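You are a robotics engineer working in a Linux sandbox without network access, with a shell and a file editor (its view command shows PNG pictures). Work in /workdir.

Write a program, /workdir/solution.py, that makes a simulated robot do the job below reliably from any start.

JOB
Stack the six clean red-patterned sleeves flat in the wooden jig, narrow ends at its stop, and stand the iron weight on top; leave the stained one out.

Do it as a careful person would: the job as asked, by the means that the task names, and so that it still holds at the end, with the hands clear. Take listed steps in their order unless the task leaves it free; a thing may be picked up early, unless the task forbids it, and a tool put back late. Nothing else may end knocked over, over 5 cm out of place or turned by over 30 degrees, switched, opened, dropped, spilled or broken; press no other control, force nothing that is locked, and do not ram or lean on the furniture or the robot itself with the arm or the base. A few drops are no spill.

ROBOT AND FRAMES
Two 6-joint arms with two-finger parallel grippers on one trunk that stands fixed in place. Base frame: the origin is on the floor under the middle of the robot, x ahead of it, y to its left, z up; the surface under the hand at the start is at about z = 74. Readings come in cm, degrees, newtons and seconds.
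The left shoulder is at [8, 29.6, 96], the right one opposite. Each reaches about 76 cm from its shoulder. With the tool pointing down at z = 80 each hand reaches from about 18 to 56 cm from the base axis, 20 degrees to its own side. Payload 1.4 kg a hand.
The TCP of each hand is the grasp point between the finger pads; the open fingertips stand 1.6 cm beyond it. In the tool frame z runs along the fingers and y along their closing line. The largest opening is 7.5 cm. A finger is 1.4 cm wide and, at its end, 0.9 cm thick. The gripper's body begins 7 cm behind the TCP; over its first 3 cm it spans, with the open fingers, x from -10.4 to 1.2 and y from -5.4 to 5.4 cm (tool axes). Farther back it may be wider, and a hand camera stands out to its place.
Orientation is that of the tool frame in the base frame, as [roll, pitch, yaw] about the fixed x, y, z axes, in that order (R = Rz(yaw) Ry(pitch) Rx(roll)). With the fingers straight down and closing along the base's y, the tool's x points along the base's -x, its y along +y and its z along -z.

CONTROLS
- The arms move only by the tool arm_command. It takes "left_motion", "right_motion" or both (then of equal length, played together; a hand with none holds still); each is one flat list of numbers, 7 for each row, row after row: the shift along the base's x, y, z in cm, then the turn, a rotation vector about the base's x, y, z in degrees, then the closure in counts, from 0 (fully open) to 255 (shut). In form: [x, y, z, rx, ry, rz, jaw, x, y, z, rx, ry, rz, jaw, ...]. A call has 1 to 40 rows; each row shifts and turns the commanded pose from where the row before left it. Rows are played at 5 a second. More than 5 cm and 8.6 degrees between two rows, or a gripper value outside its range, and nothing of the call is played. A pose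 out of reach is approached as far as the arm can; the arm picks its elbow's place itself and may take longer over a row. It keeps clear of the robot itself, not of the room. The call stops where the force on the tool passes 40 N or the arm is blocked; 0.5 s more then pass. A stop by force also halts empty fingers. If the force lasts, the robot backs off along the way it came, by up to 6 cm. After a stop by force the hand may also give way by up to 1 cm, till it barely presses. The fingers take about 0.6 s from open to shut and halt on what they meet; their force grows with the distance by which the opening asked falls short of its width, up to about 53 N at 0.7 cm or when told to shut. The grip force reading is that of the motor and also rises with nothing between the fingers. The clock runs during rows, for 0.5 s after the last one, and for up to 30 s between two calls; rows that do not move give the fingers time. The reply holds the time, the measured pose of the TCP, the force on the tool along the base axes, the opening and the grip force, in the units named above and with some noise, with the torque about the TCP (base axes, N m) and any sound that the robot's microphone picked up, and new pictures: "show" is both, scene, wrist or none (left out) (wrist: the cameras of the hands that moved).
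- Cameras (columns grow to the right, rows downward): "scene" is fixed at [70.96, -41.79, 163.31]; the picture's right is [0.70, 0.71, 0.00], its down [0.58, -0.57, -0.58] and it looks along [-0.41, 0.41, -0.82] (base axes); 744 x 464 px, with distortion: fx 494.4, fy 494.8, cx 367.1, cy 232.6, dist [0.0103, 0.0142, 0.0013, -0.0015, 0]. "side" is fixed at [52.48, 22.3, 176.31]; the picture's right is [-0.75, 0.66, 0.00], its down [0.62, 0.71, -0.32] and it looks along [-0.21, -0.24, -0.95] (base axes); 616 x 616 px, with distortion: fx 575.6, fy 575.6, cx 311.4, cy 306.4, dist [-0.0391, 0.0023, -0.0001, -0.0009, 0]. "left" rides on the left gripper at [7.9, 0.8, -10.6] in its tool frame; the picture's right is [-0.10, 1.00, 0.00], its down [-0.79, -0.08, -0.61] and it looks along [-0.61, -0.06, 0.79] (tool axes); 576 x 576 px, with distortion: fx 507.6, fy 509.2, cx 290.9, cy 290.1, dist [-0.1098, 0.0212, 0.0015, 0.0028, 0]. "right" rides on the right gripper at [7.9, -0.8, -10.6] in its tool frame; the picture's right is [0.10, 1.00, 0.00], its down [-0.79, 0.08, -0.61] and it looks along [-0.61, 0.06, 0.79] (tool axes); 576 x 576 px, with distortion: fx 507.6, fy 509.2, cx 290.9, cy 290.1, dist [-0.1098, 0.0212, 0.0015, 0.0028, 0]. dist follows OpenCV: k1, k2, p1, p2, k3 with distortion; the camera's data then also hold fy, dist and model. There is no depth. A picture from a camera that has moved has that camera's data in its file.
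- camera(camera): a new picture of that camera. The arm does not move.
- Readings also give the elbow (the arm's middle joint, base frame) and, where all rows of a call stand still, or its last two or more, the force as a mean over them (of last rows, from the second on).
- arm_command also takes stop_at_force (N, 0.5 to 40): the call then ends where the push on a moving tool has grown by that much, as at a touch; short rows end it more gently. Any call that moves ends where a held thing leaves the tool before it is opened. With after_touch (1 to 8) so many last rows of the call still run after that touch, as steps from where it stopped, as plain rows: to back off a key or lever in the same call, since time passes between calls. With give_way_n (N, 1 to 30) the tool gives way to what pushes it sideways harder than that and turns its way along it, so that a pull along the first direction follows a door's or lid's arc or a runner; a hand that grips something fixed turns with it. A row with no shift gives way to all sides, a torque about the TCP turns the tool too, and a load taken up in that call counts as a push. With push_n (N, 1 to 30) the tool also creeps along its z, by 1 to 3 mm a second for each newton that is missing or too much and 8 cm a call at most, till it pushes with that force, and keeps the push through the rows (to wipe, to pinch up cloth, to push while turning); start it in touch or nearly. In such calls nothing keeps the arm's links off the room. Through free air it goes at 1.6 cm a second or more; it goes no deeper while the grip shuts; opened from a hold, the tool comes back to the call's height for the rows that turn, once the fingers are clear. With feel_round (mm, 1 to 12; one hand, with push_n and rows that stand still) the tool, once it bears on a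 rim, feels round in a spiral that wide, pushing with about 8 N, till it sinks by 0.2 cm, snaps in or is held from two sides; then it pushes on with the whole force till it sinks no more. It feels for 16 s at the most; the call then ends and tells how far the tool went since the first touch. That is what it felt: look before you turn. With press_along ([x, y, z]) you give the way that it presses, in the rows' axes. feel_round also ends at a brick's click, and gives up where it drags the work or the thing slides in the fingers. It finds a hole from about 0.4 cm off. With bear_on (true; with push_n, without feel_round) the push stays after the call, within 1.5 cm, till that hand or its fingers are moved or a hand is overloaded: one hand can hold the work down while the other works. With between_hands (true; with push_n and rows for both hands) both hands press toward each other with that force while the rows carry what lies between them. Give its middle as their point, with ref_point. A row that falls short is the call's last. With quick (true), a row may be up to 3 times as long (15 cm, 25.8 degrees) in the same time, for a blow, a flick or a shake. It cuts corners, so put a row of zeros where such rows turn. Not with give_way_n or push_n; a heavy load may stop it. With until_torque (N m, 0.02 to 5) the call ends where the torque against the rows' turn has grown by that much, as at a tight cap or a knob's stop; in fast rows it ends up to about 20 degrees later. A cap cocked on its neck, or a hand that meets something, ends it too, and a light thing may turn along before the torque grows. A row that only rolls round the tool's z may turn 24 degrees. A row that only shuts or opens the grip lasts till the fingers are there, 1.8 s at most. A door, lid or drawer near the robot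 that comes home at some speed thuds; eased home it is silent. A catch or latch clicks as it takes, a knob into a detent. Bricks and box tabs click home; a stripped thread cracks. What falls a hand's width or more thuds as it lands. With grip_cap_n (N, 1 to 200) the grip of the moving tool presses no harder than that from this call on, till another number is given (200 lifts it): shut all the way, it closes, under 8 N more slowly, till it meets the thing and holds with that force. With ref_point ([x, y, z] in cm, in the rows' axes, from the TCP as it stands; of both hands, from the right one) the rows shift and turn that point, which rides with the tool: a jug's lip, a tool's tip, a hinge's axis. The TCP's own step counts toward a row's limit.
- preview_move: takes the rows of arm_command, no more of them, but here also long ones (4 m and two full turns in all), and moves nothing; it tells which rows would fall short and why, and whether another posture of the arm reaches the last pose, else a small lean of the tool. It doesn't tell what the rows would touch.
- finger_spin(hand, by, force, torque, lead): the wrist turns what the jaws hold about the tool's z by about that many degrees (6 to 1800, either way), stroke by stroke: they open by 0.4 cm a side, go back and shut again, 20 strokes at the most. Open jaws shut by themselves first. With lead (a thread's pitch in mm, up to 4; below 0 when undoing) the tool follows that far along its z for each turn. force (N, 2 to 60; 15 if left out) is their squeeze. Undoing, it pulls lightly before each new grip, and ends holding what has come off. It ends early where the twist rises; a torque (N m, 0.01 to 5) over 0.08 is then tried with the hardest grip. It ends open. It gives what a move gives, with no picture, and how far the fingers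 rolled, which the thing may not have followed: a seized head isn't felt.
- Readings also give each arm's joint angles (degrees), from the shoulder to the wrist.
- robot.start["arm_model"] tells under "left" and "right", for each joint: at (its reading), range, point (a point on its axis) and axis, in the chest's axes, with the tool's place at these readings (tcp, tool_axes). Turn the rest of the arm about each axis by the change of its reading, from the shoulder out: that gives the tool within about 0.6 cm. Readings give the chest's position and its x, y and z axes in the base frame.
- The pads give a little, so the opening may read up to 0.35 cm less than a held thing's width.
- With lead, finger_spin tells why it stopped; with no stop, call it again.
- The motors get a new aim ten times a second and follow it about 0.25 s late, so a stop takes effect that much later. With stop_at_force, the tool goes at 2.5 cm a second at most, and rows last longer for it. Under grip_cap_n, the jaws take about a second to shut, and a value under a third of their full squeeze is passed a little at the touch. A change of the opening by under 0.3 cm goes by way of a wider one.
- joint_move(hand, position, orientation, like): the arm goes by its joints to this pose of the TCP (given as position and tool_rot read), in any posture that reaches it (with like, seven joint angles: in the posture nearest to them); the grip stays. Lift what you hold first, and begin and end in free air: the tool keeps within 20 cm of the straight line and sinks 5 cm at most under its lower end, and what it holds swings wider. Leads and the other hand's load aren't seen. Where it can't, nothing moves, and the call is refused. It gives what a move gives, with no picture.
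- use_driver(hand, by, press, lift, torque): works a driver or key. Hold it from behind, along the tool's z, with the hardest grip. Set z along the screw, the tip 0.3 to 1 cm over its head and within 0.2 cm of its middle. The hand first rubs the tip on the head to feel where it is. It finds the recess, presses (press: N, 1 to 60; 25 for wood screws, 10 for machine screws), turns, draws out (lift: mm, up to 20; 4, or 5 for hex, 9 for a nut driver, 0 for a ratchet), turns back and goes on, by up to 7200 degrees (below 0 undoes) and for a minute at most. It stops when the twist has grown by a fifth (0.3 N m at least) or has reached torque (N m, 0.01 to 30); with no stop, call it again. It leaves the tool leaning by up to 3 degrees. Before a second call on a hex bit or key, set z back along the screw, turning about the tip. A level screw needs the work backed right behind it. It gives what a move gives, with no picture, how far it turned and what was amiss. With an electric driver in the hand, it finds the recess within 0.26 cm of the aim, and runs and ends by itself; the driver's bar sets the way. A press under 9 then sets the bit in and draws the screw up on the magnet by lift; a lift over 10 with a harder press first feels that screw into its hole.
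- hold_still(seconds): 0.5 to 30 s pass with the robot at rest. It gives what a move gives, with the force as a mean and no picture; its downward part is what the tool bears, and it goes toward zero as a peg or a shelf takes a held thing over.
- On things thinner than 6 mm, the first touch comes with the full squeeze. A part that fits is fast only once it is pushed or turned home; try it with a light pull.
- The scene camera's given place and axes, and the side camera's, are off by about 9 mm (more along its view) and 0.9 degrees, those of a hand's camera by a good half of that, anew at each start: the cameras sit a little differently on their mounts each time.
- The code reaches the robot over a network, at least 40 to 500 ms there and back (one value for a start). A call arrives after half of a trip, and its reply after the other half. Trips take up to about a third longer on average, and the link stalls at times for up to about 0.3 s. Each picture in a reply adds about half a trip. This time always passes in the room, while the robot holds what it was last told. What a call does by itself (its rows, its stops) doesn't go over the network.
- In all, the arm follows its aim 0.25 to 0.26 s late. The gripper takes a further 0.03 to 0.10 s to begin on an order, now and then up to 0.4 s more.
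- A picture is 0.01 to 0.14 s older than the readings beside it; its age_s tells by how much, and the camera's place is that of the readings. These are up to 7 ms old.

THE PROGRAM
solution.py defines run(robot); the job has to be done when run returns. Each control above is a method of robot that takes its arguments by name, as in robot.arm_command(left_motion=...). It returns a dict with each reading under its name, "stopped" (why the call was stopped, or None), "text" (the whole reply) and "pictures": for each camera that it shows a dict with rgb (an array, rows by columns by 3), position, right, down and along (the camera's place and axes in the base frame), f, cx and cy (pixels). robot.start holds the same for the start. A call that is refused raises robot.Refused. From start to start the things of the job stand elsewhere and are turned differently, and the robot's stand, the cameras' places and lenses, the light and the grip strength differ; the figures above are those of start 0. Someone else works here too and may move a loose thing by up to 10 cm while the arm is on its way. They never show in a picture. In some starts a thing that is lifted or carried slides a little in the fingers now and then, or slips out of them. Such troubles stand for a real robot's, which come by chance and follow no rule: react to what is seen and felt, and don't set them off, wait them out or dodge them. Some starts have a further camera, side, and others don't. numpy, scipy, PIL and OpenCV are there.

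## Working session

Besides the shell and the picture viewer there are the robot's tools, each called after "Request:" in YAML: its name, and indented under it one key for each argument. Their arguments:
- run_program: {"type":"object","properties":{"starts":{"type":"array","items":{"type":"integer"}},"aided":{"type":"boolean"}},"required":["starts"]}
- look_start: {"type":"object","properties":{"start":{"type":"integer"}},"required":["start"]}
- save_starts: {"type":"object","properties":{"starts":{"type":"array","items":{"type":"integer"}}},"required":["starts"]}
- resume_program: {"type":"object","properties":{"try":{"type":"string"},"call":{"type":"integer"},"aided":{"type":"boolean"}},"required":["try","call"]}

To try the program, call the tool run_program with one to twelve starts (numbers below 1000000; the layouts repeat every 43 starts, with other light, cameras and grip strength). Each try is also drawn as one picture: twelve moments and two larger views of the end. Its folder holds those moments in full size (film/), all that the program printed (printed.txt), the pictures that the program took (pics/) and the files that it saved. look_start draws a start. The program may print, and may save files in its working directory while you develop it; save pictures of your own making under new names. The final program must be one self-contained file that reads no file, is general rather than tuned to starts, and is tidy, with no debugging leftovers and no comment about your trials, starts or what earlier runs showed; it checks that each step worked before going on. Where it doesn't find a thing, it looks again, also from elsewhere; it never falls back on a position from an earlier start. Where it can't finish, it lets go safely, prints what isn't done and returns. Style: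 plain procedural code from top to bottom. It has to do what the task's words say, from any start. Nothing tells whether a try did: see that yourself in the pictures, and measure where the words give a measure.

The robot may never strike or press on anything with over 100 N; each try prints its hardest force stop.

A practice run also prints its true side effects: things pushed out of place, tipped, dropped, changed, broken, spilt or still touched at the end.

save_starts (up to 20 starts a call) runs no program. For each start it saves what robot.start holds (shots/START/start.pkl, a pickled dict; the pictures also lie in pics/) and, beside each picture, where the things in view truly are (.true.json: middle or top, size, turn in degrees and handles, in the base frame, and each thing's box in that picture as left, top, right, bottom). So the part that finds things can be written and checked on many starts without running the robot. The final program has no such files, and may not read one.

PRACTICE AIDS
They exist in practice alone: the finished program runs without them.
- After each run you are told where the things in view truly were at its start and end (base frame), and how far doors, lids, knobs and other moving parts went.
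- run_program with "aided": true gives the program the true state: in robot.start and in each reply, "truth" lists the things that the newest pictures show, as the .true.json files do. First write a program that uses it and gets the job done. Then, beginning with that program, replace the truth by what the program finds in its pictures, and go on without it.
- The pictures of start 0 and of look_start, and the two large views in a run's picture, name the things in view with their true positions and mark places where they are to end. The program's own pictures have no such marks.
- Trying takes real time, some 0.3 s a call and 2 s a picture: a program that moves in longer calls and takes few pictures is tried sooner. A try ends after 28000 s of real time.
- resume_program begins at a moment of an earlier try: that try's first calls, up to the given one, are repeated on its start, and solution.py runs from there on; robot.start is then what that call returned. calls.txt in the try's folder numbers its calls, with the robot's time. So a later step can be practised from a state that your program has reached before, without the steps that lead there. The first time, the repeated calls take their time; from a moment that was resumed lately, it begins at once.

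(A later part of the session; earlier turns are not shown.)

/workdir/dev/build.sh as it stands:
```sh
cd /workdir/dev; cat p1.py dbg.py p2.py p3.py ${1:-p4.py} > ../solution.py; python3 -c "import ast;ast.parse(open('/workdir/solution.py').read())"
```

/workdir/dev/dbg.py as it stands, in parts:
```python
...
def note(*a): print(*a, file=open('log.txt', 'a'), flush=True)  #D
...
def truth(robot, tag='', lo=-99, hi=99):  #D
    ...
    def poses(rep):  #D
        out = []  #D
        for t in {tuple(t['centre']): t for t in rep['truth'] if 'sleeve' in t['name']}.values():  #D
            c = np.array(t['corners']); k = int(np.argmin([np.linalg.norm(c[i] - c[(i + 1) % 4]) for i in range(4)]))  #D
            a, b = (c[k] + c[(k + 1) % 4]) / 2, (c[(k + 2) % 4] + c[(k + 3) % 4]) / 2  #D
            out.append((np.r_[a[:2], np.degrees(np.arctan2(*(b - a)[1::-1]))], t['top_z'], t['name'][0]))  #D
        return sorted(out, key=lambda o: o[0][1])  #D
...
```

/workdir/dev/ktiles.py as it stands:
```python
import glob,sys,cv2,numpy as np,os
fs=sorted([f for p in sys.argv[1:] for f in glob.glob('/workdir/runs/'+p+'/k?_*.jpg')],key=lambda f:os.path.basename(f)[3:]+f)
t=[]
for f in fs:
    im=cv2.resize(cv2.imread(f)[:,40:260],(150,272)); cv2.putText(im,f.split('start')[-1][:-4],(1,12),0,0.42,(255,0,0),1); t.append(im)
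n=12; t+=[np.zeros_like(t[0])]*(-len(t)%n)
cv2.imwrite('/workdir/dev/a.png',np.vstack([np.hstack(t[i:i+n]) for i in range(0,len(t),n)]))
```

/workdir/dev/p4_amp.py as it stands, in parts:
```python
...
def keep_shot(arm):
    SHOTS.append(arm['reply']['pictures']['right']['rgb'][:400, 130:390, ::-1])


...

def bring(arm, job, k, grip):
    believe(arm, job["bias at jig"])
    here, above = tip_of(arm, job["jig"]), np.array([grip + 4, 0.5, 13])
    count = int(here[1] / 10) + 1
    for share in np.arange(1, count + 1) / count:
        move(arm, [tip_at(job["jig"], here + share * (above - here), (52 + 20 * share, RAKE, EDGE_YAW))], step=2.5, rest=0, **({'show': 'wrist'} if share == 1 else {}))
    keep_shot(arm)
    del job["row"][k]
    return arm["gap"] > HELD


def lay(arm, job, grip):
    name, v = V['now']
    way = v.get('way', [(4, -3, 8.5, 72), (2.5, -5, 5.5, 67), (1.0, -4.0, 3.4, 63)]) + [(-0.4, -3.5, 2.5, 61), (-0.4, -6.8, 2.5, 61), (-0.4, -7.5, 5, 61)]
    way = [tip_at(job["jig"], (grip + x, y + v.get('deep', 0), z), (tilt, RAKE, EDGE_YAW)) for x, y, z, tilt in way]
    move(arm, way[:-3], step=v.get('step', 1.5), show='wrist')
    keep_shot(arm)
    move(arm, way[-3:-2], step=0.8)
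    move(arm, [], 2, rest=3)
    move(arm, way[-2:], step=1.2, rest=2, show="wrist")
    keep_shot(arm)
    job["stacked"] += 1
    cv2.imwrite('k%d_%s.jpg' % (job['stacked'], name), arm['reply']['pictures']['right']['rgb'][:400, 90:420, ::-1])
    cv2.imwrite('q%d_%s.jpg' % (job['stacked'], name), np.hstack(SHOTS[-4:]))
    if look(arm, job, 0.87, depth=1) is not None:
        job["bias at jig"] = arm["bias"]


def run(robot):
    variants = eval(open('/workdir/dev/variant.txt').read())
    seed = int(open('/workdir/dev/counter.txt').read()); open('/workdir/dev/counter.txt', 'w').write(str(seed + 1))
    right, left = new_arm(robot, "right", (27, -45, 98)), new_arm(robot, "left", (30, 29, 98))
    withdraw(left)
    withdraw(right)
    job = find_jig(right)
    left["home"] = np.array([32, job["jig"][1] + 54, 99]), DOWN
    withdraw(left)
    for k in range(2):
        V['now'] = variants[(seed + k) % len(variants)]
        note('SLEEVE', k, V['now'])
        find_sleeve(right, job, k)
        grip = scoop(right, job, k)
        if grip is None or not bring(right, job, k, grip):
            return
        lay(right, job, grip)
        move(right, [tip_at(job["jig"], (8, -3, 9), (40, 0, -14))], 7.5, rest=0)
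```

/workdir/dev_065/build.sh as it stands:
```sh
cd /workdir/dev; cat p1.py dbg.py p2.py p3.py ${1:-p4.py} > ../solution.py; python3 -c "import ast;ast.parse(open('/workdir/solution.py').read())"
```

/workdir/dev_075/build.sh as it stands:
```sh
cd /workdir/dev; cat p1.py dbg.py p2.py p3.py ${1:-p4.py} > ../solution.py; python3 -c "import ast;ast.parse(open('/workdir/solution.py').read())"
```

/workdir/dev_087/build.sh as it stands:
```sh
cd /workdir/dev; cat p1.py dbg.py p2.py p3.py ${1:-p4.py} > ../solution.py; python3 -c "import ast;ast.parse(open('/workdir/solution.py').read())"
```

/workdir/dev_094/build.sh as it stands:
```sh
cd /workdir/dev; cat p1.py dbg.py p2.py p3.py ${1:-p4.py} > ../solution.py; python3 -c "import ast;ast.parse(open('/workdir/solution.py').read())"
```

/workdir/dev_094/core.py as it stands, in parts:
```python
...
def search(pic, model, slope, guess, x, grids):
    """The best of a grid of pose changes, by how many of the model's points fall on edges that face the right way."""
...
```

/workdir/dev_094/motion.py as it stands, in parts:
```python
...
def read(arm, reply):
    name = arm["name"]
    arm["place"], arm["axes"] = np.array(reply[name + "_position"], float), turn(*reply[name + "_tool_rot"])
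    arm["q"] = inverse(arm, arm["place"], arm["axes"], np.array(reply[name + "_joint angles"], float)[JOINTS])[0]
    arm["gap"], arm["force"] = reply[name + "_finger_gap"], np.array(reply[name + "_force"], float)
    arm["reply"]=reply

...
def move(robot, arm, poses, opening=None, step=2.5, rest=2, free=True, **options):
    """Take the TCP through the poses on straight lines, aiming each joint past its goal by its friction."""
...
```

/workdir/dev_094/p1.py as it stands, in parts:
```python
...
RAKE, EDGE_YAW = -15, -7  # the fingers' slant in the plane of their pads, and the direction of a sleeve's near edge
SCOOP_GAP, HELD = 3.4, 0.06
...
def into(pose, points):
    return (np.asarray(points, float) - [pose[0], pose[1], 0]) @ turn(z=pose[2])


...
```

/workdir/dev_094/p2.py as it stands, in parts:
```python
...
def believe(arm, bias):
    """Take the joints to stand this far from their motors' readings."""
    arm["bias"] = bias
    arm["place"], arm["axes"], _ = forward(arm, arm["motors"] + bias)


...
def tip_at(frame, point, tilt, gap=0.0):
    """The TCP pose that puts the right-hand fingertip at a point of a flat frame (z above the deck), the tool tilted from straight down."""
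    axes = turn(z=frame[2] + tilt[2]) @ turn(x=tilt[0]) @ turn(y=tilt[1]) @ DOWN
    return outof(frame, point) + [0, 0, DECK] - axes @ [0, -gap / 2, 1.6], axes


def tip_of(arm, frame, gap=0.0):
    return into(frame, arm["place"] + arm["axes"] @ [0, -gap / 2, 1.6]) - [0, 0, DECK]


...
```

```bash
cd /workdir && sh dev/build.sh; ls runs/102_start241/q*; grep "shut\|SLEEVE" runs/102_start241/log.txt; python3 - <<'EOF'
import cv2,glob,numpy as np
fs=sorted(glob.glob('/workdir/runs/102_start241/q*'))[::-1]+sorted(glob.glob('/workdir/runs/102_start284/q*'))
ims=[cv2.imread(f) for f in fs]
for f,i in zip(fs,ims): cv2.putText(i,f[-25:],(3,14),0,0.5,(255,0,0),1)
cv2.imwrite('/workdir/dev/a.png',np.vstack([np.hstack(ims[:2]),np.hstack(ims[2:])]))
EOF
awk '/SLEEVE 1/,0' runs/102_start241/log.txt | cut -c1-200
```

```text
runs/102_start241/q1_wide.jpg
runs/102_start241/q2_deep.jpg
SLEEVE 0 ('wide', {'gx': 16.2})
   shut 16.31 [16.33 -2.31  1.92] 0.14
SLEEVE 1 ('deep', {'deep': 0.6})
   shut 15.51 [15.39 -1.63  1.79] 0.16
SLEEVE 1 ('deep', {'deep': 0.6})
  mv r t 45.5 err [-0.23  0.12 -0.17] [-0.23  0.24  0.25] F [-6.  -3.   1.8] gap 7.47 
   dump 5
   cam [0. 0. 0.] [-0.1  -0.34  0.27 -1.44 -0.43 -0.08] 149 1.01
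   sleeve 1 [ 0.42 24.05 -1.51] [ 0.    0.02 -0.   -0.13  0.   -0.  ] 173 [1.01 0.99] blot 0.0
  mv r t 48.8 err [ 0.02 -0.33 -0.19] [-0.18  0.23 -0.16] F [-5.6 -3.5  2.3] gap 3.43 
  mv r t 50.4 err [-0.15 -0.02  1.04] [ 0.21  0.13 -0.17] F [-3.  -4.9 10.2] gap 3.43 
   touch [-0.15 -0.02 -0.37] -1.4
  mv r t 51.7 err [0.09 0.33 0.1 ] [ 0.82 -0.18 -0.11] F [ 6.4  4.4 -4.1] gap 3.43 
  mv r t 53.0 err [0.15 0.08 0.18] [ 0.17 -0.37 -0.16] F [-7.1 -4.9  1.8] gap 3.43 
  mv r t 54.3 err [-0.17 -0.25 -0.14] [-0.27  0.11 -0.28] F [-6.6 -6.   3.1] gap 3.44 
  mv r t 55.8 err [0.05 0.2  0.06] [ 0.07 -0.24 -0.2 ] F [-5.5 -5.3  2.2] gap 3.43 
  mv r t 58.2 err [-0.2  -0.24 -0.45] [-1.4   0.6  -0.15] F [0.3 1.2 3.1] gap 3.43 
   shut 15.51 [15.39 -1.63  1.79] 0.16
  mv r t 61.8 err [0.67 0.05 0.84] [ 0.7  -1.58 -0.33] F [-1.4  0.  -2.9] gap 0.16 
  mv r t 63.5 err [ 0.42 -0.16 -0.45] [-0.68  0.45 -1.23] F [-6.   2.4  1.5] gap 0.16 
  mv r t 65.2 err [ 0.43 -0.27 -0.15] [-0.75 -0.16 -0.91] F [-6.4  2.8  1.5] gap 0.16 
  mv r t 68.1 err [0.04 0.17 0.13] [ 0.83  0.65 -0.16] F [ 4.7 -3.8 -3.4] gap 0.16 
  mv r t 69.7 err [-0.02  0.03  0.07] [ 0.16 -0.2  -0.18] F [ 4.3 -2.7 -5.1] gap 0.16 
  mv r t 73.9 err [ 0.43 -0.2   0.32] [-0.5  -0.45  0.06] F [ 0.9 -0.1 -3.4] gap 1.96 
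   dump 6
   cam [0. 0. 0.] [-0.09 -0.08  0.16 -0.55 -0.16 -0.24] 162 0.97
  mv r t 75.9 err [0.63 0.27 0.38] [ 0.95 -2.39  0.94] F [ 4.7 -2.1 -0.2] gap 7.51 
```

View /workdir/dev/a.png

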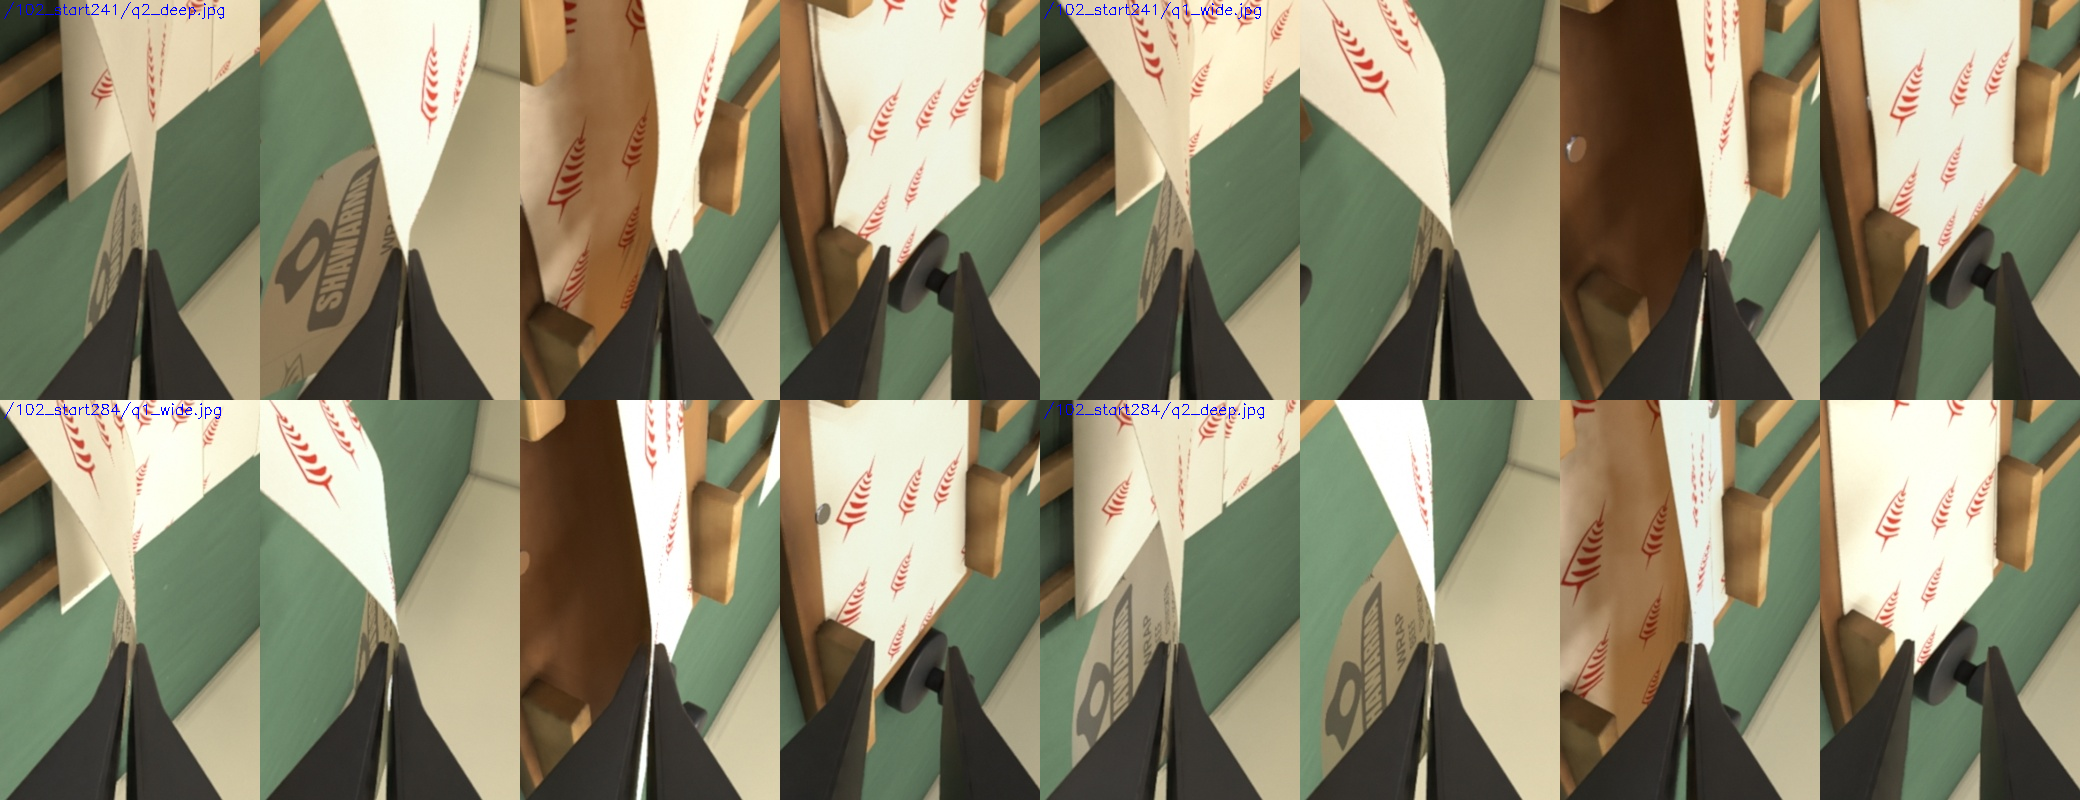

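```bash
cd /workdir && python3 - <<'EOF'
s=open('/workdir/dev/p4_amp.py').read()
a=s.index('def bring('); b=s.index('def lay(')
s=s[:a]+'''def shape(arm, job, tag):
    rep = arm['reply']; tip = tip_of(arm, job['jig'])
    ts = [t for t in rep.get('truth', []) if 'sleeve' in t['name'] and t['centre'][2] > 77.5]
    if not ts: note('   SHAPE', tag, 'none'); return
    t = max(ts, key=lambda t: t['centre'][2])
    c = into(job['jig'], t['corners']) - [0, 0, 75] - tip; c = sorted(c.round(1), key=lambda p: (p[0] > 0, p[1] - p[2]))
    note('   SHAPE', tag, *c)


def bring(arm, job, k, grip):
    believe(arm, job["bias at jig"])
    here, above = tip_of(arm, job["jig"]), np.array([grip + 4, 0.5, 14])
    shape(arm, job, 'up')
    move(arm, [tip_at(job["jig"], here + [0, 0, 3], (52, RAKE, EDGE_YAW)), tip_at(job["jig"], above, (52, RAKE, EDGE_YAW))], step=2.5, rest=0)
    for tilt in (62, 72, 82, 92):
        move(arm, [tip_at(job["jig"], above, (tilt, RAKE, EDGE_YAW))], step=1.5, rest=4, show='wrist')
        keep_shot(arm); shape(arm, job, tilt)
    del job["row"][k]
    return arm["gap"] > HELD


'''+s[b:]
s=s.replace("step=v.get('step', 1.5), show='wrist')\n    keep_shot(arm)\n","step=v.get('step', 1.5))\n").replace('SHOTS[-4:]','SHOTS[-6:]').replace('range(2)','range(4)').replace('(seed + k) %','(seed * 5 + k) %')
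open('/workdir/dev/p4_tilt.py','w').write(s)
EOF
cat > dev/variant.txt <<'EOF'
[('base', dict()), ('deep', dict(deep=0.6)), ('shallow', dict(deep=-0.5)), ('g150', dict(gx=15.0)), ('g160', dict(gx=16.0)), ('g145', dict(gx=14.5))]
EOF
echo 0 > dev/counter.txt
sh dev/build.sh p4_tilt.py
```

```text
(no output)
```

Request:
run_program:
  starts: [112,155,130,241,216,284,135,111,143]
  aided: true

```text
start 112: the program ran to its end; ended at 163 s after 85 calls; force stops 0; side effects: none; picture: runs/103_start112/film.png
truly, at the start (base frame, cm): red-patterned sleeve middle [43.4, 39.2, 75.0]; red-patterned sleeve middle [43.7, 31.9, 75.0]; red-patterned sleeve middle [44.0, 25.1, 75.0]; red-patterned sleeve middle [43.4, 17.9, 75.0]; red-patterned sleeve middle [44.0, 3.9, 75.0]; red-patterned sleeve middle [43.4, -3.2, 75.0]; round iron weight middle [61.7, -17.9, 76.3], turned -45.0 degrees; red locking key middle [33.5, -37.0, 75.0], turned -83.0 degrees; steel printing frame middle [36.0, -54.5, 74.9], turned -90.0 degrees; red locking key middle [41.5, -37.0, 75.0], turned -98.0 degrees; stained red-patterned sleeve middle [43.7, 11.1, 75.0]; spit picture block middle [52.8, -41.5, 75.2], turned -2.0 degrees; letter r block middle [52.8, -48.0, 75.2], turned -96.0 degrees; letter a block middle [52.8, -35.0, 75.2], turned -87.0 degrees; yellow spacing bar middle [38.5, -72.0, 74.6], turned 2.0 degrees; letter a block middle [60.5, -46.1, 75.2], turned 88.0 degrees
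truly, at the end (base frame, cm): red-patterned sleeve middle [43.4, 39.2, 75.0]; red-patterned sleeve middle [43.7, 31.8, 75.0]; red-patterned sleeve middle [44.0, 25.0, 75.0]; red-patterned sleeve middle [43.5, -19.4, 75.4]; red-patterned sleeve middle [43.6, -19.3, 75.3]; red-patterned sleeve middle [43.7, -19.4, 75.2]; round iron weight middle [61.7, -17.9, 76.3], turned -45.0 degrees; stained red-patterned sleeve middle [43.5, -19.5, 75.4]; red locking key middle [33.5, -37.0, 75.0], turned -83.0 degrees; red locking key middle [41.5, -37.0, 75.0], turned -98.0 degrees; letter a block middle [52.8, -35.0, 75.2], turned -87.0 degrees; spit picture block middle [52.8, -41.5, 75.2], turned -2.0 degrees; letter m block middle [60.5, -35.0, 75.2], turned -94.0 degrees; letter o block middle [60.5, -40.6, 75.2], turned -85.0 degrees; letter r block middle [52.8, -48.0, 75.2], turned -96.0 degrees; steel printing frame middle [36.0, -54.5, 74.9], turned -90.0 degrees

start 155: the program ran to its end; ended at 161 s after 85 calls; force stops 0; side effects: none; picture: runs/103_start155/film.png
truly, at the start (base frame, cm): red-patterned sleeve middle [43.4, 39.2, 75.0]; red-patterned sleeve middle [43.7, 31.9, 75.0]; red-patterned sleeve middle [44.0, 25.1, 75.0]; red-patterned sleeve middle [43.4, 17.9, 75.0]; red-patterned sleeve middle [44.0, 3.9, 75.0]; red-patterned sleeve middle [43.4, -3.2, 75.0]; round iron weight middle [61.7, -17.9, 76.3], turned -45.0 degrees; red locking key middle [33.5, -37.0, 75.0], turned -83.0 degrees; steel printing frame middle [36.0, -54.5, 74.9], turned -90.0 degrees; stained red-patterned sleeve middle [43.7, 11.1, 75.0]; red locking key middle [41.5, -37.0, 75.0], turned -98.0 degrees; spit picture block middle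 [52.8, -41.5, 75.2], turned -2.0 degrees; letter r block middle [52.8, -48.0, 75.2], turned -96.0 degrees; letter a block middle [52.8, -35.0, 75.2], turned -87.0 degrees; letter a block middle [60.5, -46.1, 75.2], turned 88.0 degrees; letter o block middle [60.5, -40.6, 75.2], turned -85.0 degrees
truly, at the end (base frame, cm): red-patterned sleeve middle [43.4, 39.2, 75.0]; red-patterned sleeve middle [43.7, 31.9, 75.0]; red-patterned sleeve middle [44.0, 25.1, 75.0]; red-patterned sleeve middle [43.5, -19.8, 75.5]; red-patterned sleeve middle [43.5, -19.2, 75.3]; red-patterned sleeve middle [43.7, -19.3, 75.2]; round iron weight middle [61.7, -17.9, 76.3], turned -45.0 degrees; stained red-patterned sleeve middle [43.5, -19.3, 75.4]; red locking key middle [33.5, -37.0, 75.0], turned -83.0 degrees; red locking key middle [41.5, -37.0, 75.0], turned -98.0 degrees; letter a block middle [52.8, -35.0, 75.2], turned -87.0 degrees; spit picture block middle [52.8, -41.5, 75.2], turned -2.0 degrees; letter m block middle [60.5, -35.0, 75.2], turned -94.0 degrees; letter o block middle [60.5, -40.6, 75.2], turned -85.0 degrees; letter r block middle [52.8, -48.0, 75.2], turned -96.0 degrees; steel printing frame middle [36.0, -54.5, 74.9], turned -90.0 degrees

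start 130: the program ran to its end; ended at 166 s after 85 calls; force stops 0; side effects: none; picture: runs/103_start130/film.png
truly, at the start (base frame, cm): red-patterned sleeve middle [43.4, 39.2, 75.0]; red-patterned sleeve middle [43.7, 31.9, 75.0]; red-patterned sleeve middle [44.0, 25.1, 75.0]; red-patterned sleeve middle [43.4, 17.9, 75.0]; red-patterned sleeve middle [44.0, 3.9, 75.0]; red-patterned sleeve middle [43.4, -3.2, 75.0]; round iron weight middle [63.7, -15.8, 76.3], turned -60.0 degrees; red locking key middle [33.5, -37.0, 75.0], turned -83.0 degrees; stained red-patterned sleeve middle [43.7, 11.1, 75.0]; steel printing frame middle [36.0, -54.5, 74.9], turned -90.0 degrees; red locking key middle [41.5, -37.0, 75.0], turned -98.0 degrees; spit picture block middle [52.8, -41.5, 75.2], turned -2.0 degrees; letter r block middle [52.8, -48.0, 75.2], turned -96.0 degrees; letter a block middle [52.8, -35.0, 75.2], turned -87.0 degrees; yellow spacing bar middle [38.5, -72.0, 74.6], turned 2.0 degrees; letter a block middle [60.5, -46.1, 75.2], turned 88.0 degrees
truly, at the end (base frame, cm): red-patterned sleeve middle [43.4, 39.1, 75.0]; red-patterned sleeve middle [43.7, 31.7, 75.0]; red-patterned sleeve middle [43.6, 24.8, 75.0]; red-patterned sleeve middle [44.0, -19.6, 75.4]; red-patterned sleeve middle [43.5, -19.4, 75.3]; red-patterned sleeve middle [43.6, -19.6, 75.2]; round iron weight middle [63.7, -15.8, 76.3], turned -60.0 degrees; stained red-patterned sleeve middle [43.4, -19.0, 75.4]; red locking key middle [33.5, -37.0, 75.0], turned -83.0 degrees; red locking key middle [41.5, -37.0, 75.0], turned -98.0 degrees; letter a block middle [52.8, -35.0, 75.2], turned -87.0 degrees; spit picture block middle [52.8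, -41.5, 75.2], turned -2.0 degrees; letter m block middle [60.5, -35.0, 75.2], turned -94.0 degrees; letter o block middle [60.5, -40.6, 75.2], turned -85.0 degrees; letter r block middle [52.8, -48.0, 75.2], turned -96.0 degrees; steel printing frame middle [36.0, -54.5, 74.9], turned -90.0 degrees

start 241: the program ran to its end; ended at 175 s after 85 calls; force stops 0; side effects: none; picture: runs/103_start241/film.png
truly, at the start (base frame, cm): red-patterned sleeve middle [43.4, 39.2, 75.0]; red-patterned sleeve middle [43.7, 31.9, 75.0]; red-patterned sleeve middle [44.0, 25.1, 75.0]; red-patterned sleeve middle [43.4, 17.9, 75.0]; red-patterned sleeve middle [44.0, 4.0, 75.0]; red-patterned sleeve middle [43.4, -3.1, 75.0]; round iron weight middle [61.7, -17.9, 76.3], turned -45.0 degrees; red locking key middle [33.5, -37.0, 75.0], turned -83.0 degrees; steel printing frame middle [36.0, -54.5, 74.9], turned -90.0 degrees; red locking key middle [41.5, -37.0, 75.0], turned -98.0 degrees; stained red-patterned sleeve middle [43.7, 11.2, 75.0]; spit picture block middle [52.8, -41.5, 75.2], turned -2.0 degrees; letter r block middle [52.8, -48.0, 75.2], turned -96.0 degrees; letter a block middle [52.8, -35.0, 75.2], turned -87.0 degrees; letter a block middle [60.5, -46.1, 75.2], turned 88.0 degrees; letter o block middle [60.5, -40.5, 75.2], turned -85.0 degrees
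truly, at the end (base frame, cm): red-patterned sleeve middle [43.4, 39.2, 75.0]; red-patterned sleeve middle [43.7, 31.9, 75.0]; red-patterned sleeve middle [44.1, 24.7, 75.0]; red-patterned sleeve middle [43.9, -20.1, 75.4]; red-patterned sleeve middle [43.5, -19.5, 75.3]; red-patterned sleeve middle [43.6, -19.5, 75.2]; round iron weight middle [61.7, -17.9, 76.3], turned -45.0 degrees; stained red-patterned sleeve middle [43.4, -19.0, 75.4]; red locking key middle [33.5, -37.0, 75.0], turned -83.0 degrees; red locking key middle [41.5, -37.0, 75.0], turned -98.0 degrees; letter a block middle [52.8, -35.0, 75.2], turned -87.0 degrees; spit picture block middle [52.8, -41.5, 75.2], turned -2.0 degrees; letter m block middle [60.5, -35.0, 75.2], turned -94.0 degrees; letter r block middle [52.8, -48.0, 75.2], turned -96.0 degrees; letter o block middle [60.5, -40.5, 75.2], turned -85.0 degrees; steel printing frame middle [36.0, -54.5, 74.9], turned -90.0 degrees

start 216: the program ran to its end; ended at 161 s after 85 calls; force stops 0; side effects: none; picture: runs/103_start216/film.png
truly, at the start (base frame, cm): red-patterned sleeve middle [43.4, 39.2, 75.0]; red-patterned sleeve middle [43.7, 31.9, 75.0]; red-patterned sleeve middle [44.0, 25.1, 75.0]; red-patterned sleeve middle [43.4, 17.9, 75.0]; red-patterned sleeve middle [44.0, 3.9, 75.0]; red-patterned sleeve middle [43.4, -3.2, 75.0]; round iron weight middle [63.7, -15.8, 76.3], turned -60.0 degrees; red locking key middle [33.5, -37.0, 75.0], turned -83.0 degrees; steel printing frame middle [36.0, -54.5, 74.9], turned -90.0 degrees; red locking key middle [41.5, -37.0, 75.0], turned -98.0 degrees; stained red-patterned sleeve middle [43.7, 11.1, 75.0]; spit picture block middle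 [52.8, -41.5, 75.2], turned -2.0 degrees; letter r block middle [52.8, -48.0, 75.2], turned -96.0 degrees; letter a block middle [52.8, -35.0, 75.2], turned -87.0 degrees; yellow spacing bar middle [38.5, -72.0, 74.6], turned 2.0 degrees; letter a block middle [60.5, -46.1, 75.2], turned 88.0 degrees
truly, at the end (base frame, cm): red-patterned sleeve middle [43.4, 39.1, 75.0]; red-patterned sleeve middle [43.7, 31.9, 75.0]; red-patterned sleeve middle [44.0, 25.1, 75.0]; red-patterned sleeve middle [43.5, -19.7, 76.2]; red-patterned sleeve middle [43.3, -19.7, 76.0]; red-patterned sleeve middle [42.2, -19.8, 75.8]; round iron weight middle [63.7, -15.8, 76.3], turned -60.0 degrees; stained red-patterned sleeve middle [43.3, -19.8, 76.1]; red locking key middle [33.5, -37.0, 75.0], turned -83.0 degrees; red locking key middle [41.5, -37.0, 75.0], turned -98.0 degrees; letter a block middle [52.8, -35.0, 75.2], turned -87.0 degrees; spit picture block middle [52.8, -41.5, 75.2], turned -2.0 degrees; letter m block middle [60.5, -35.0, 75.2], turned -94.0 degrees; letter o block middle [60.5, -40.6, 75.2], turned -85.0 degrees; letter r block middle [52.8, -48.0, 75.2], turned -96.0 degrees; steel printing frame middle [36.0, -54.5, 74.9], turned -90.0 degrees

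start 284: the program ran to its end; ended at 70 s after 35 calls; force stops 0; side effects: none; picture: runs/103_start284/film.png
truly, at the start (base frame, cm): red-patterned sleeve middle [43.4, 39.2, 75.0]; red-patterned sleeve middle [43.7, 31.9, 75.0]; red-patterned sleeve middle [44.0, 25.1, 75.0]; red-patterned sleeve middle [43.4, 17.9, 75.0]; red-patterned sleeve middle [44.0, 4.0, 75.0]; red-patterned sleeve middle [43.4, -3.1, 75.0]; round iron weight middle [61.7, -17.9, 76.3], turned -45.0 degrees; red locking key middle [33.5, -37.0, 75.0], turned -83.0 degrees; stained red-patterned sleeve middle [43.7, 11.2, 75.0]; steel printing frame middle [36.0, -54.5, 74.9], turned -90.0 degrees; red locking key middle [41.5, -37.0, 75.0], turned -98.0 degrees; spit picture block middle [52.8, -41.5, 75.2], turned -2.0 degrees; letter r block middle [52.8, -48.0, 75.2], turned -96.0 degrees; letter a block middle [52.8, -35.0, 75.2], turned -87.0 degrees; letter a block middle [60.5, -46.1, 75.2], turned 88.0 degrees; letter o block middle [60.5, -40.5, 75.2], turned -85.0 degrees
truly, at the end (base frame, cm): red-patterned sleeve middle [43.4, 39.2, 75.0]; red-patterned sleeve middle [43.7, 31.9, 75.0]; red-patterned sleeve middle [44.0, 25.1, 75.0]; red-patterned sleeve middle [43.4, 17.9, 75.0]; red-patterned sleeve middle [44.0, 4.9, 75.0]; red-patterned sleeve middle [44.4, -19.4, 75.2]; round iron weight middle [61.7, -17.9, 76.3], turned -45.0 degrees; stained red-patterned sleeve middle [43.7, 11.2, 75.0]; letter a block middle [52.8, -35.0, 75.2], turned -87.0 degrees; red locking key middle [41.5, -37.0, 75.0], turned -98.0 degrees; letter m block middle [60.5, -35.0, 75.2], turned -94.0 degrees; red locking key middle [33.5, -37.0, 75.0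], turned -83.0 degrees; spit picture block middle [52.8, -41.5, 75.2], turned -2.0 degrees; letter o block middle [60.5, -40.5, 75.2], turned -85.0 degrees

start 135: the program ran to its end; ended at 202 s after 85 calls; force stops 0; side effects: none; picture: runs/103_start135/film.png
truly, at the start (base frame, cm): red-patterned sleeve middle [38.4, 39.2, 75.0]; red-patterned sleeve middle [38.7, 31.9, 75.0]; red-patterned sleeve middle [39.0, 25.1, 75.0]; red-patterned sleeve middle [38.4, 17.9, 75.0]; red-patterned sleeve middle [39.0, 4.0, 75.0]; red-patterned sleeve middle [38.4, -3.1, 75.0]; round iron weight middle [63.2, -19.2, 76.3], turned -78.0 degrees; red locking key middle [28.5, -37.0, 75.0], turned -83.0 degrees; steel printing frame middle [31.0, -54.5, 74.9], turned -90.0 degrees; red locking key middle [36.5, -37.0, 75.0], turned -98.0 degrees; spit picture block middle [47.8, -41.5, 75.2], turned -2.0 degrees; letter r block middle [47.8, -48.0, 75.2], turned -96.0 degrees; stained red-patterned sleeve middle [38.7, 11.2, 75.0]; letter a block middle [47.8, -35.0, 75.2], turned -87.0 degrees; letter a block middle [55.5, -46.1, 75.2], turned 88.0 degrees; letter o block middle [55.5, -40.5, 75.2], turned -85.0 degrees
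truly, at the end (base frame, cm): red-patterned sleeve middle [38.4, 39.2, 75.0]; red-patterned sleeve middle [38.7, 31.9, 75.0]; red-patterned sleeve middle [39.2, 24.7, 75.0]; red-patterned sleeve middle [38.4, -19.6, 75.4]; red-patterned sleeve middle [38.5, -19.7, 75.3]; red-patterned sleeve middle [38.5, -19.2, 75.2]; round iron weight middle [63.2, -19.2, 76.3], turned -78.0 degrees; stained red-patterned sleeve middle [38.4, -19.3, 75.4]; red locking key middle [28.5, -37.0, 75.0], turned -83.0 degrees; red locking key middle [36.5, -37.0, 75.0], turned -98.0 degrees; letter a block middle [47.8, -35.0, 75.2], turned -87.0 degrees; spit picture block middle [47.8, -41.5, 75.2], turned -2.0 degrees; letter m block middle [55.5, -35.0, 75.2], turned -94.0 degrees; letter o block middle [55.5, -40.5, 75.2], turned -85.0 degrees; letter r block middle [47.8, -48.0, 75.2], turned -96.0 degrees; steel printing frame middle [31.0, -54.5, 74.9], turned -90.0 degrees

start 111: the program ran to its end; ended at 176 s after 86 calls; force stops 0; side effects: none; picture: runs/103_start111/film.png
truly, at the start (base frame, cm): red-patterned sleeve middle [43.4, 44.2, 75.0]; red-patterned sleeve middle [43.7, 36.9, 75.0]; red-patterned sleeve middle [44.0, 30.1, 75.0]; red-patterned sleeve middle [43.4, 22.9, 75.0]; red-patterned sleeve middle [44.0, 9.0, 75.0]; red-patterned sleeve middle [43.4, 1.9, 75.0]; round iron weight middle [63.6, -21.0, 76.3], turned 118.0 degrees; stained red-patterned sleeve middle [43.7, 16.2, 75.0]; steel printing frame middle [36.0, -49.5, 74.9], turned -90.0 degrees; red locking key middle [33.5, -32.0, 75.0], turned -83.0 degrees; red locking key middle [41.5, -32.0, 75.0], turned -98.0 degrees; letter r block middle [52.8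, -43.0, 75.2], turned -96.0 degrees; spit picture block middle [52.8, -36.5, 75.2], turned -2.0 degrees; letter a block middle [52.8, -30.0, 75.2], turned -87.0 degrees; yellow spacing bar middle [38.5, -67.0, 74.6], turned 2.0 degrees; letter a block middle [60.5, -41.1, 75.2], turned 88.0 degrees
truly, at the end (base frame, cm): red-patterned sleeve middle [43.4, 44.2, 75.0]; red-patterned sleeve middle [43.7, 36.9, 75.0]; red-patterned sleeve middle [44.0, 30.2, 75.0]; red-patterned sleeve middle [43.6, -14.5, 75.7]; red-patterned sleeve middle [43.5, -14.2, 75.6]; red-patterned sleeve middle [43.5, -14.6, 75.4]; round iron weight middle [63.6, -21.0, 76.3], turned 118.0 degrees; stained red-patterned sleeve middle [43.5, -14.7, 75.7]; red locking key middle [33.5, -32.0, 75.0], turned -83.0 degrees; red locking key middle [41.5, -32.0, 75.0], turned -98.0 degrees; letter a block middle [52.8, -30.0, 75.2], turned -87.0 degrees; spit picture block middle [52.8, -36.5, 75.2], turned -2.0 degrees; letter m block middle [60.5, -30.0, 75.2], turned -94.0 degrees; letter r block middle [52.8, -43.0, 75.2], turned -96.0 degrees; letter o block middle [60.5, -35.5, 75.2], turned -85.0 degrees; steel printing frame middle [36.0, -49.5, 74.9], turned -90.0 degrees

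start 143: the program crashed; ended at 0 s after 0 calls; force stops 0; side effects: none; picture: runs/103_start143/film.png
truly, at the start (base frame, cm): red-patterned sleeve middle [38.4, 44.2, 75.0]; red-patterned sleeve middle [38.7, 36.9, 75.0]; red-patterned sleeve middle [39.0, 30.1, 75.0]; red-patterned sleeve middle [38.4, 22.9, 75.0]; red-patterned sleeve middle [39.0, 9.0, 75.0]; red-patterned sleeve middle [38.4, 1.9, 75.0]; round iron weight middle [66.6, -4.7, 76.3], turned -130.0 degrees; red locking key middle [28.5, -32.0, 75.0], turned -83.0 degrees; steel printing frame middle [31.0, -49.5, 74.9], turned -90.0 degrees; red locking key middle [36.5, -32.0, 75.0], turned -98.0 degrees; stained red-patterned sleeve middle [38.7, 16.2, 75.0]; letter r block middle [47.8, -43.0, 75.2], turned -96.0 degrees; spit picture block middle [47.8, -36.5, 75.2], turned -2.0 degrees; letter a block middle [47.8, -30.0, 75.2], turned -87.0 degrees; letter a block middle [55.5, -41.1, 75.2], turned 88.0 degrees; letter o block middle [55.5, -35.5, 75.2], turned -85.0 degrees
truly, at the end (base frame, cm): red-patterned sleeve middle [38.4, 44.2, 75.0]; red-patterned sleeve middle [38.7, 36.9, 75.0]; red-patterned sleeve middle [39.0, 30.1, 75.0]; red-patterned sleeve middle [38.4, 22.9, 75.0]; red-patterned sleeve middle [39.0, 9.0, 75.0]; red-patterned sleeve middle [38.4, 1.9, 75.0]; round iron weight middle [66.6, -4.7, 76.3], turned -130.0 degrees; red locking key middle [28.5, -32.0, 75.0], turned -83.0 degrees; steel printing frame middle [31.0, -49.5, 74.9], turned -90.0 degrees; red locking key middle [36.5, -32.0, 75.0], turned -98.0 degrees; stained red-patterned sleeve middle [38.7, 16.2, 75.0]; letter r block middle [47.8, -43.0, 75.2], turned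 -96.0 degrees; spit picture block middle [47.8, -36.5, 75.2], turned -2.0 degrees; letter a block middle [47.8, -30.0, 75.2], turned -87.0 degrees; letter a block middle [55.5, -41.1, 75.2], turned 88.0 degrees; letter o block middle [55.5, -35.5, 75.2], turned -85.0 degrees
Traceback (most recent call last):
  File "solution.py", line 1011, in run
    seed = int(open('/workdir/dev/counter.txt').read()); open('/workdir/dev/counter.txt', 'w').write(str(seed + 1))
ValueError: invalid literal for int() with base 10: ''
```

```bash
cd /workdir && sh dev/build.sh; cat > dev/shapes.py <<'EOF'
import glob,re,sys,numpy as np
num=lambda s:[float(x) for x in re.findall(r'-?\d+\.?\d*(?:e-?\d+)?',s)]
out=[]
for pat in sys.argv[1:]:
  for run in sorted(glob.glob('/workdir/runs/'+pat)):
    try: L=open(run+'/log.txt').read()
    except OSError: continue
    for part in L.split('SLEEVE ')[1:]:
        name=re.search(r"'(\w+)'",part)[1]; sh=re.search(r'   shut (.*)',part)
        if not sh: continue
        s='%-8s %4s.%s g %.1f y %.2f z %.1f gap %.2f'%(name,run.split('start')[-1],part[0],*[num(sh[1])[i] for i in (0,2,3,4)])
        for m in re.finditer(r'SHAPE (\w+) (.*)',part):
            v=num(m[2])
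            if len(v)<12: s+=' | none'; continue
            c=np.reshape(v,(4,3)); s+=' |%s N %4.1f %5.1f W %4.1f %5.1f'%(m[1],c[0,2],c[1,2],c[2,2],c[3,2])
        out.append(s)
print('\n'.join(sorted(out)))
EOF
python3 dev/shapes.py '103_*'; python3 dev/ktiles.py '103_*'
```

```text
base      111.0 g 15.6 y -2.68 z 1.1 gap 0.16 |up N -4.7  -8.3 W -1.8  -9.2 |62 N -5.6  -7.9 W -2.8  -8.1 |72 N -8.9 -10.2 W -5.0  -8.0 |82 N -10.7 -11.0 W -5.9  -7.3 |92 N -11.1 -10.5 W -6.6  -6.0
base      112.2 g 15.5 y -2.29 z 1.3 gap 0.16 |up N -4.9  -8.7 W -1.5  -8.7 |62 N -4.6  -8.2 W -0.3  -7.4 |72 N -6.3  -9.1 W -0.6  -6.1 |82 N -7.7  -9.8 W -0.7  -4.4 |92 N -8.5  -9.8 W -1.2  -2.7
base      130.1 g 15.5 y -2.16 z 2.0 gap 0.10 |up N -4.7  -9.2 W  0.4  -9.1 |62 N -4.6  -8.4 W  0.3  -7.8 |72 N -5.5  -9.0 W  0.9  -6.7 |82 N -5.7  -8.9 W  1.0  -5.9 |92 N -6.3  -9.1 W  0.8  -5.2
base      135.3 g 15.3 y -1.87 z 2.3 gap 0.17 |up N -4.7  -8.1 W -2.3 -10.1 |62 N -4.9  -7.5 W -2.2  -8.1 |72 N -5.6  -7.2 W -3.0  -7.1 |82 N -6.3  -7.0 W -3.7  -6.2 |92 N -4.2  -4.0 W -6.8  -6.6
base      155.0 g 15.2 y -2.13 z 1.9 gap 0.15 |up N -5.0  -9.0 W -0.5  -8.0 |62 N -5.0  -8.5 W -0.1  -7.0 |72 N -6.5  -9.4 W -0.5  -5.7 |82 N -7.9  -9.9 W -1.0  -4.4 |92 N -8.6  -9.9 W -2.2  -3.6
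base      241.1 g 15.6 y -2.17 z 1.8 gap 0.15 |up N -3.9  -7.8 W -1.4  -8.4 |62 N -4.5  -8.0 W -0.5  -7.3 |72 N -6.1  -8.9 W -0.5  -5.8 |82 N -7.1  -9.2 W -0.7  -4.1 |92 N -7.6  -8.9 W -0.9  -2.1
deep      111.1 g 15.6 y -1.66 z 1.5 gap 0.14 |up N -4.5  -8.1 W -1.1  -8.6 |62 N -4.4  -7.9 W -0.2  -7.3 |72 N -5.6  -8.4 W -0.6  -6.0 |82 N -7.1  -9.2 W -0.8  -4.6 |92 N -7.7  -8.9 W -1.2  -3.1
deep      112.3 g 15.4 y -1.74 z 1.1 gap 0.17 |up N -5.8  -9.7 W -1.8  -9.0 |62 N -5.2  -8.7 W -0.3  -7.1 |72 N -6.7  -9.5 W -0.5  -5.8 |82 N -7.9  -9.8 W -1.1  -4.6 |92 N -8.8 -10.0 W -1.6  -3.0
deep      130.2 g 15.6 y -1.56 z 1.7 gap 0.14 |up N -4.4  -7.5 W -2.2  -9.7 |62 N -4.0  -6.5 W -2.2  -8.2 |72 N -4.6  -6.2 W -2.8  -7.0 |82 N -5.2  -5.9 W -3.3  -5.6 |92 N -6.0  -5.9 W -4.2  -4.5
deep      155.1 g 15.5 y -1.65 z 1.7 gap 0.16 |up N -4.5  -8.1 W -1.2  -8.7 |62 N -4.9  -8.1 W -0.4  -7.1 |72 N -6.4  -8.9 W -0.4  -5.4 |82 N -7.5  -9.2 W -0.8  -3.8 |92 N -8.4  -9.2 W -1.3  -2.2
deep      241.2 g 15.4 y -1.62 z 1.6 gap 0.13 |up N -4.9  -8.9 W -0.7  -7.9 |62 N -5.3  -8.8 W -0.1  -6.7 |72 N -6.6  -9.4 W -0.2  -5.1 |82 N -7.6  -9.6 W -0.5  -3.4 |92 N -8.2  -9.4 W -0.9  -1.5
deep      284.0 g 15.5 y -1.79 z 1.3 gap 0.16 |up N -1.5  -4.7 W -2.9 -10.5 |62 N -2.3  -5.1 W -3.9  -9.4 |72 N -3.2  -5.1 W -4.7  -8.5 |82 N -4.4  -5.9 W -3.1  -6.8 |92 N -4.0  -4.5 W -3.7  -5.5
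g145      112.1 g 14.7 y -2.40 z 1.4 gap 0.14 |up N -3.0  -6.6 W -3.3 -10.4 |62 N -2.3  -5.2 W -3.9  -9.7 |72 N -3.5  -5.5 W -4.6  -8.5 |82 N -4.2  -5.4 W -5.0  -7.0 |92 N -5.0  -5.6 W -4.1  -6.2
g145      130.0 g 14.5 y -2.31 z 1.6 gap 0.15 |up N -2.3  -5.6 W -3.1 -10.6 |62 N -2.7  -5.4 W -4.0  -9.7 |72 N -3.6  -5.6 W -4.7  -8.5 |82 N -5.1  -6.5 W -3.5  -7.4 |92 N -5.0  -5.6 W -5.1  -7.2
g145      135.2 g 14.5 y -2.23 z 2.3 gap 0.12 |up N -3.4  -6.8 W -2.8  -9.8 |62 N -3.4  -6.3 W -3.5  -9.2 |72 N -4.3  -6.2 W -4.7  -8.3 |82 N -5.0  -6.1 W -5.6  -7.3 |92 N -4.0  -4.7 W -6.7  -8.3
g145      216.3 g 14.5 y -1.98 z 1.8 gap 0.17 |up N -4.1  -7.4 W -3.6 -10.7 |62 N -3.2  -5.9 W -3.5  -9.4 |72 N -3.9  -5.7 W -4.6  -8.5 |82 N -4.5  -5.4 W -4.9  -7.2 |92 N -4.6  -5.2 W -4.2  -6.6
g145      241.0 g 14.6 y -2.51 z 1.6 gap 0.14 |up N -3.1  -6.7 W -2.1 -10.2 |62 N -3.0  -6.1 W -2.2  -9.0 |72 N -4.2  -6.4 W -3.1  -8.4 |82 N -4.8  -6.3 W -3.5  -7.1 |92 N -4.8  -5.4 W -4.4  -6.3
g150      111.3 g 14.9 y -2.18 z 1.9 gap 0.14 |up N -4.9  -8.1 W -2.7  -9.7 |62 N -4.2  -6.9 W -3.4  -9.0 |72 N -5.4  -7.3 W -4.1  -7.7 |82 N -6.0  -6.9 W -4.7  -6.2 |92 N -5.9  -5.9 W -5.3  -4.6
g150      135.0 g 15.2 y -2.44 z 2.0 gap 0.13 |up N -2.9  -6.3 W -2.8 -10.1 |62 N -3.5  -6.4 W -3.7  -9.3 |72 N -4.5  -6.4 W -4.6  -8.4 |82 N -5.5  -6.6 W -5.2  -7.1 |92 N -4.1  -4.9 W -6.0  -8.0
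g150      155.3 g 15.1 y -1.70 z 1.7 gap 0.14 |up N -4.1  -7.1 W -2.7 -10.6 |62 N -3.6  -6.7 W -1.8  -8.8 |72 N -4.5  -6.8 W -2.5  -7.9 |82 N -5.4  -6.8 W -3.1  -6.6 |92 N -5.3  -5.8 W -4.2  -5.5
g150      216.1 g 15.0 y -2.22 z 1.9 gap 0.11 |up N -2.1  -5.3 W -2.6  -9.9 |62 N -3.3  -6.3 W -2.8  -8.5 |72 N -4.1  -6.4 W -3.4  -7.3 |82 N -4.9  -6.4 W -3.6  -5.4 |92 N -4.7  -5.3 W -4.0  -3.5
g160      112.0 g 15.9 y -2.22 z 1.8 gap 0.14 |up N -4.8  -8.9 W -0.4  -7.8 |62 N -5.1  -8.4 W -1.1  -6.9 |72 N -6.2  -8.8 W -1.7  -5.4 |82 N -7.3  -9.1 W -1.7  -3.4 |92 N -8.1  -9.6 W -1.5  -1.2
g160      135.1 g 15.8 y -2.03 z 2.4 gap 0.14 |up N -4.7  -8.5 W -0.4  -7.9 |62 N -4.8  -8.3 W  0.3  -6.4 |72 N -6.4  -9.2 W -0.2  -5.0 |82 N -7.8  -9.8 W -0.5  -3.6 |92 N -7.2  -8.5 W -3.3  -3.7
g160      216.2 g 16.1 y -2.35 z 1.3 gap 0.14 |up N -4.2  -8.0 W -0.6  -7.7 |62 N -4.9  -7.9 W -0.9  -6.5 |72 N -6.0  -8.3 W -1.1  -4.8 |82 N -7.6  -9.3 W -1.4  -3.2 |92 N -8.3  -9.4 W -0.7  -0.9
shallow   111.2 g 15.6 y -2.64 z 1.8 gap 0.10 |up N -4.9  -8.8 W -1.3  -9.9 |62 N -4.7  -8.4 W  0.1  -8.1 |72 N -5.9  -9.1 W  0.1  -7.0 |82 N -6.1  -9.3 W  0.8  -6.4 |92 N -6.5  -9.2 W  0.4  -5.8
shallow   130.3 g 15.6 y -3.05 z 1.3 gap 0.14 |up N -4.8  -9.6 W -0.2 -10.4 |62 N -5.2  -8.1 W -3.3  -8.7 |72 N -4.1  -7.8 W -0.0  -9.0 |82 N -5.9  -9.0 W -0.9  -7.3 |92 N -5.9  -8.4 W  0.5  -7.1
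shallow   155.2 g 15.4 y -2.81 z 1.2 gap 0.16 |up N -5.5  -9.4 W -1.1  -8.4 |62 N -2.3  -6.3 W  0.3  -8.6 |72 N -3.1  -6.6 W  0.1  -7.8 |82 N -3.6  -6.8 W -0.3  -7.3 |92 N -4.1  -6.6 W -1.3  -6.9
shallow   216.0 g 15.3 y -2.74 z 1.6 gap 0.16 |up N -2.9  -6.5 W  0.8  -6.3 |62 N -5.3  -7.7 W  1.4  -4.3 |72 N -7.4  -8.6 W  1.7  -1.8 |82 N -9.5  -9.6 W  1.9   0.5 |92 N -9.6  -8.7 W  1.4   2.3
shallow   241.3 g 15.4 y -2.44 z 1.6 gap 0.18 |up N -4.3  -7.3 W -2.7 -10.8 |62 N -2.9  -6.0 W -2.1  -9.1 |72 N -4.2  -6.4 W -2.7  -8.1 |82 N -4.8  -6.1 W -3.5  -6.9 |92 N -4.7  -5.1 W -4.3  -5.8
shallow   284.1 g 15.7 y -2.79 z 1.7 gap 0.00
```

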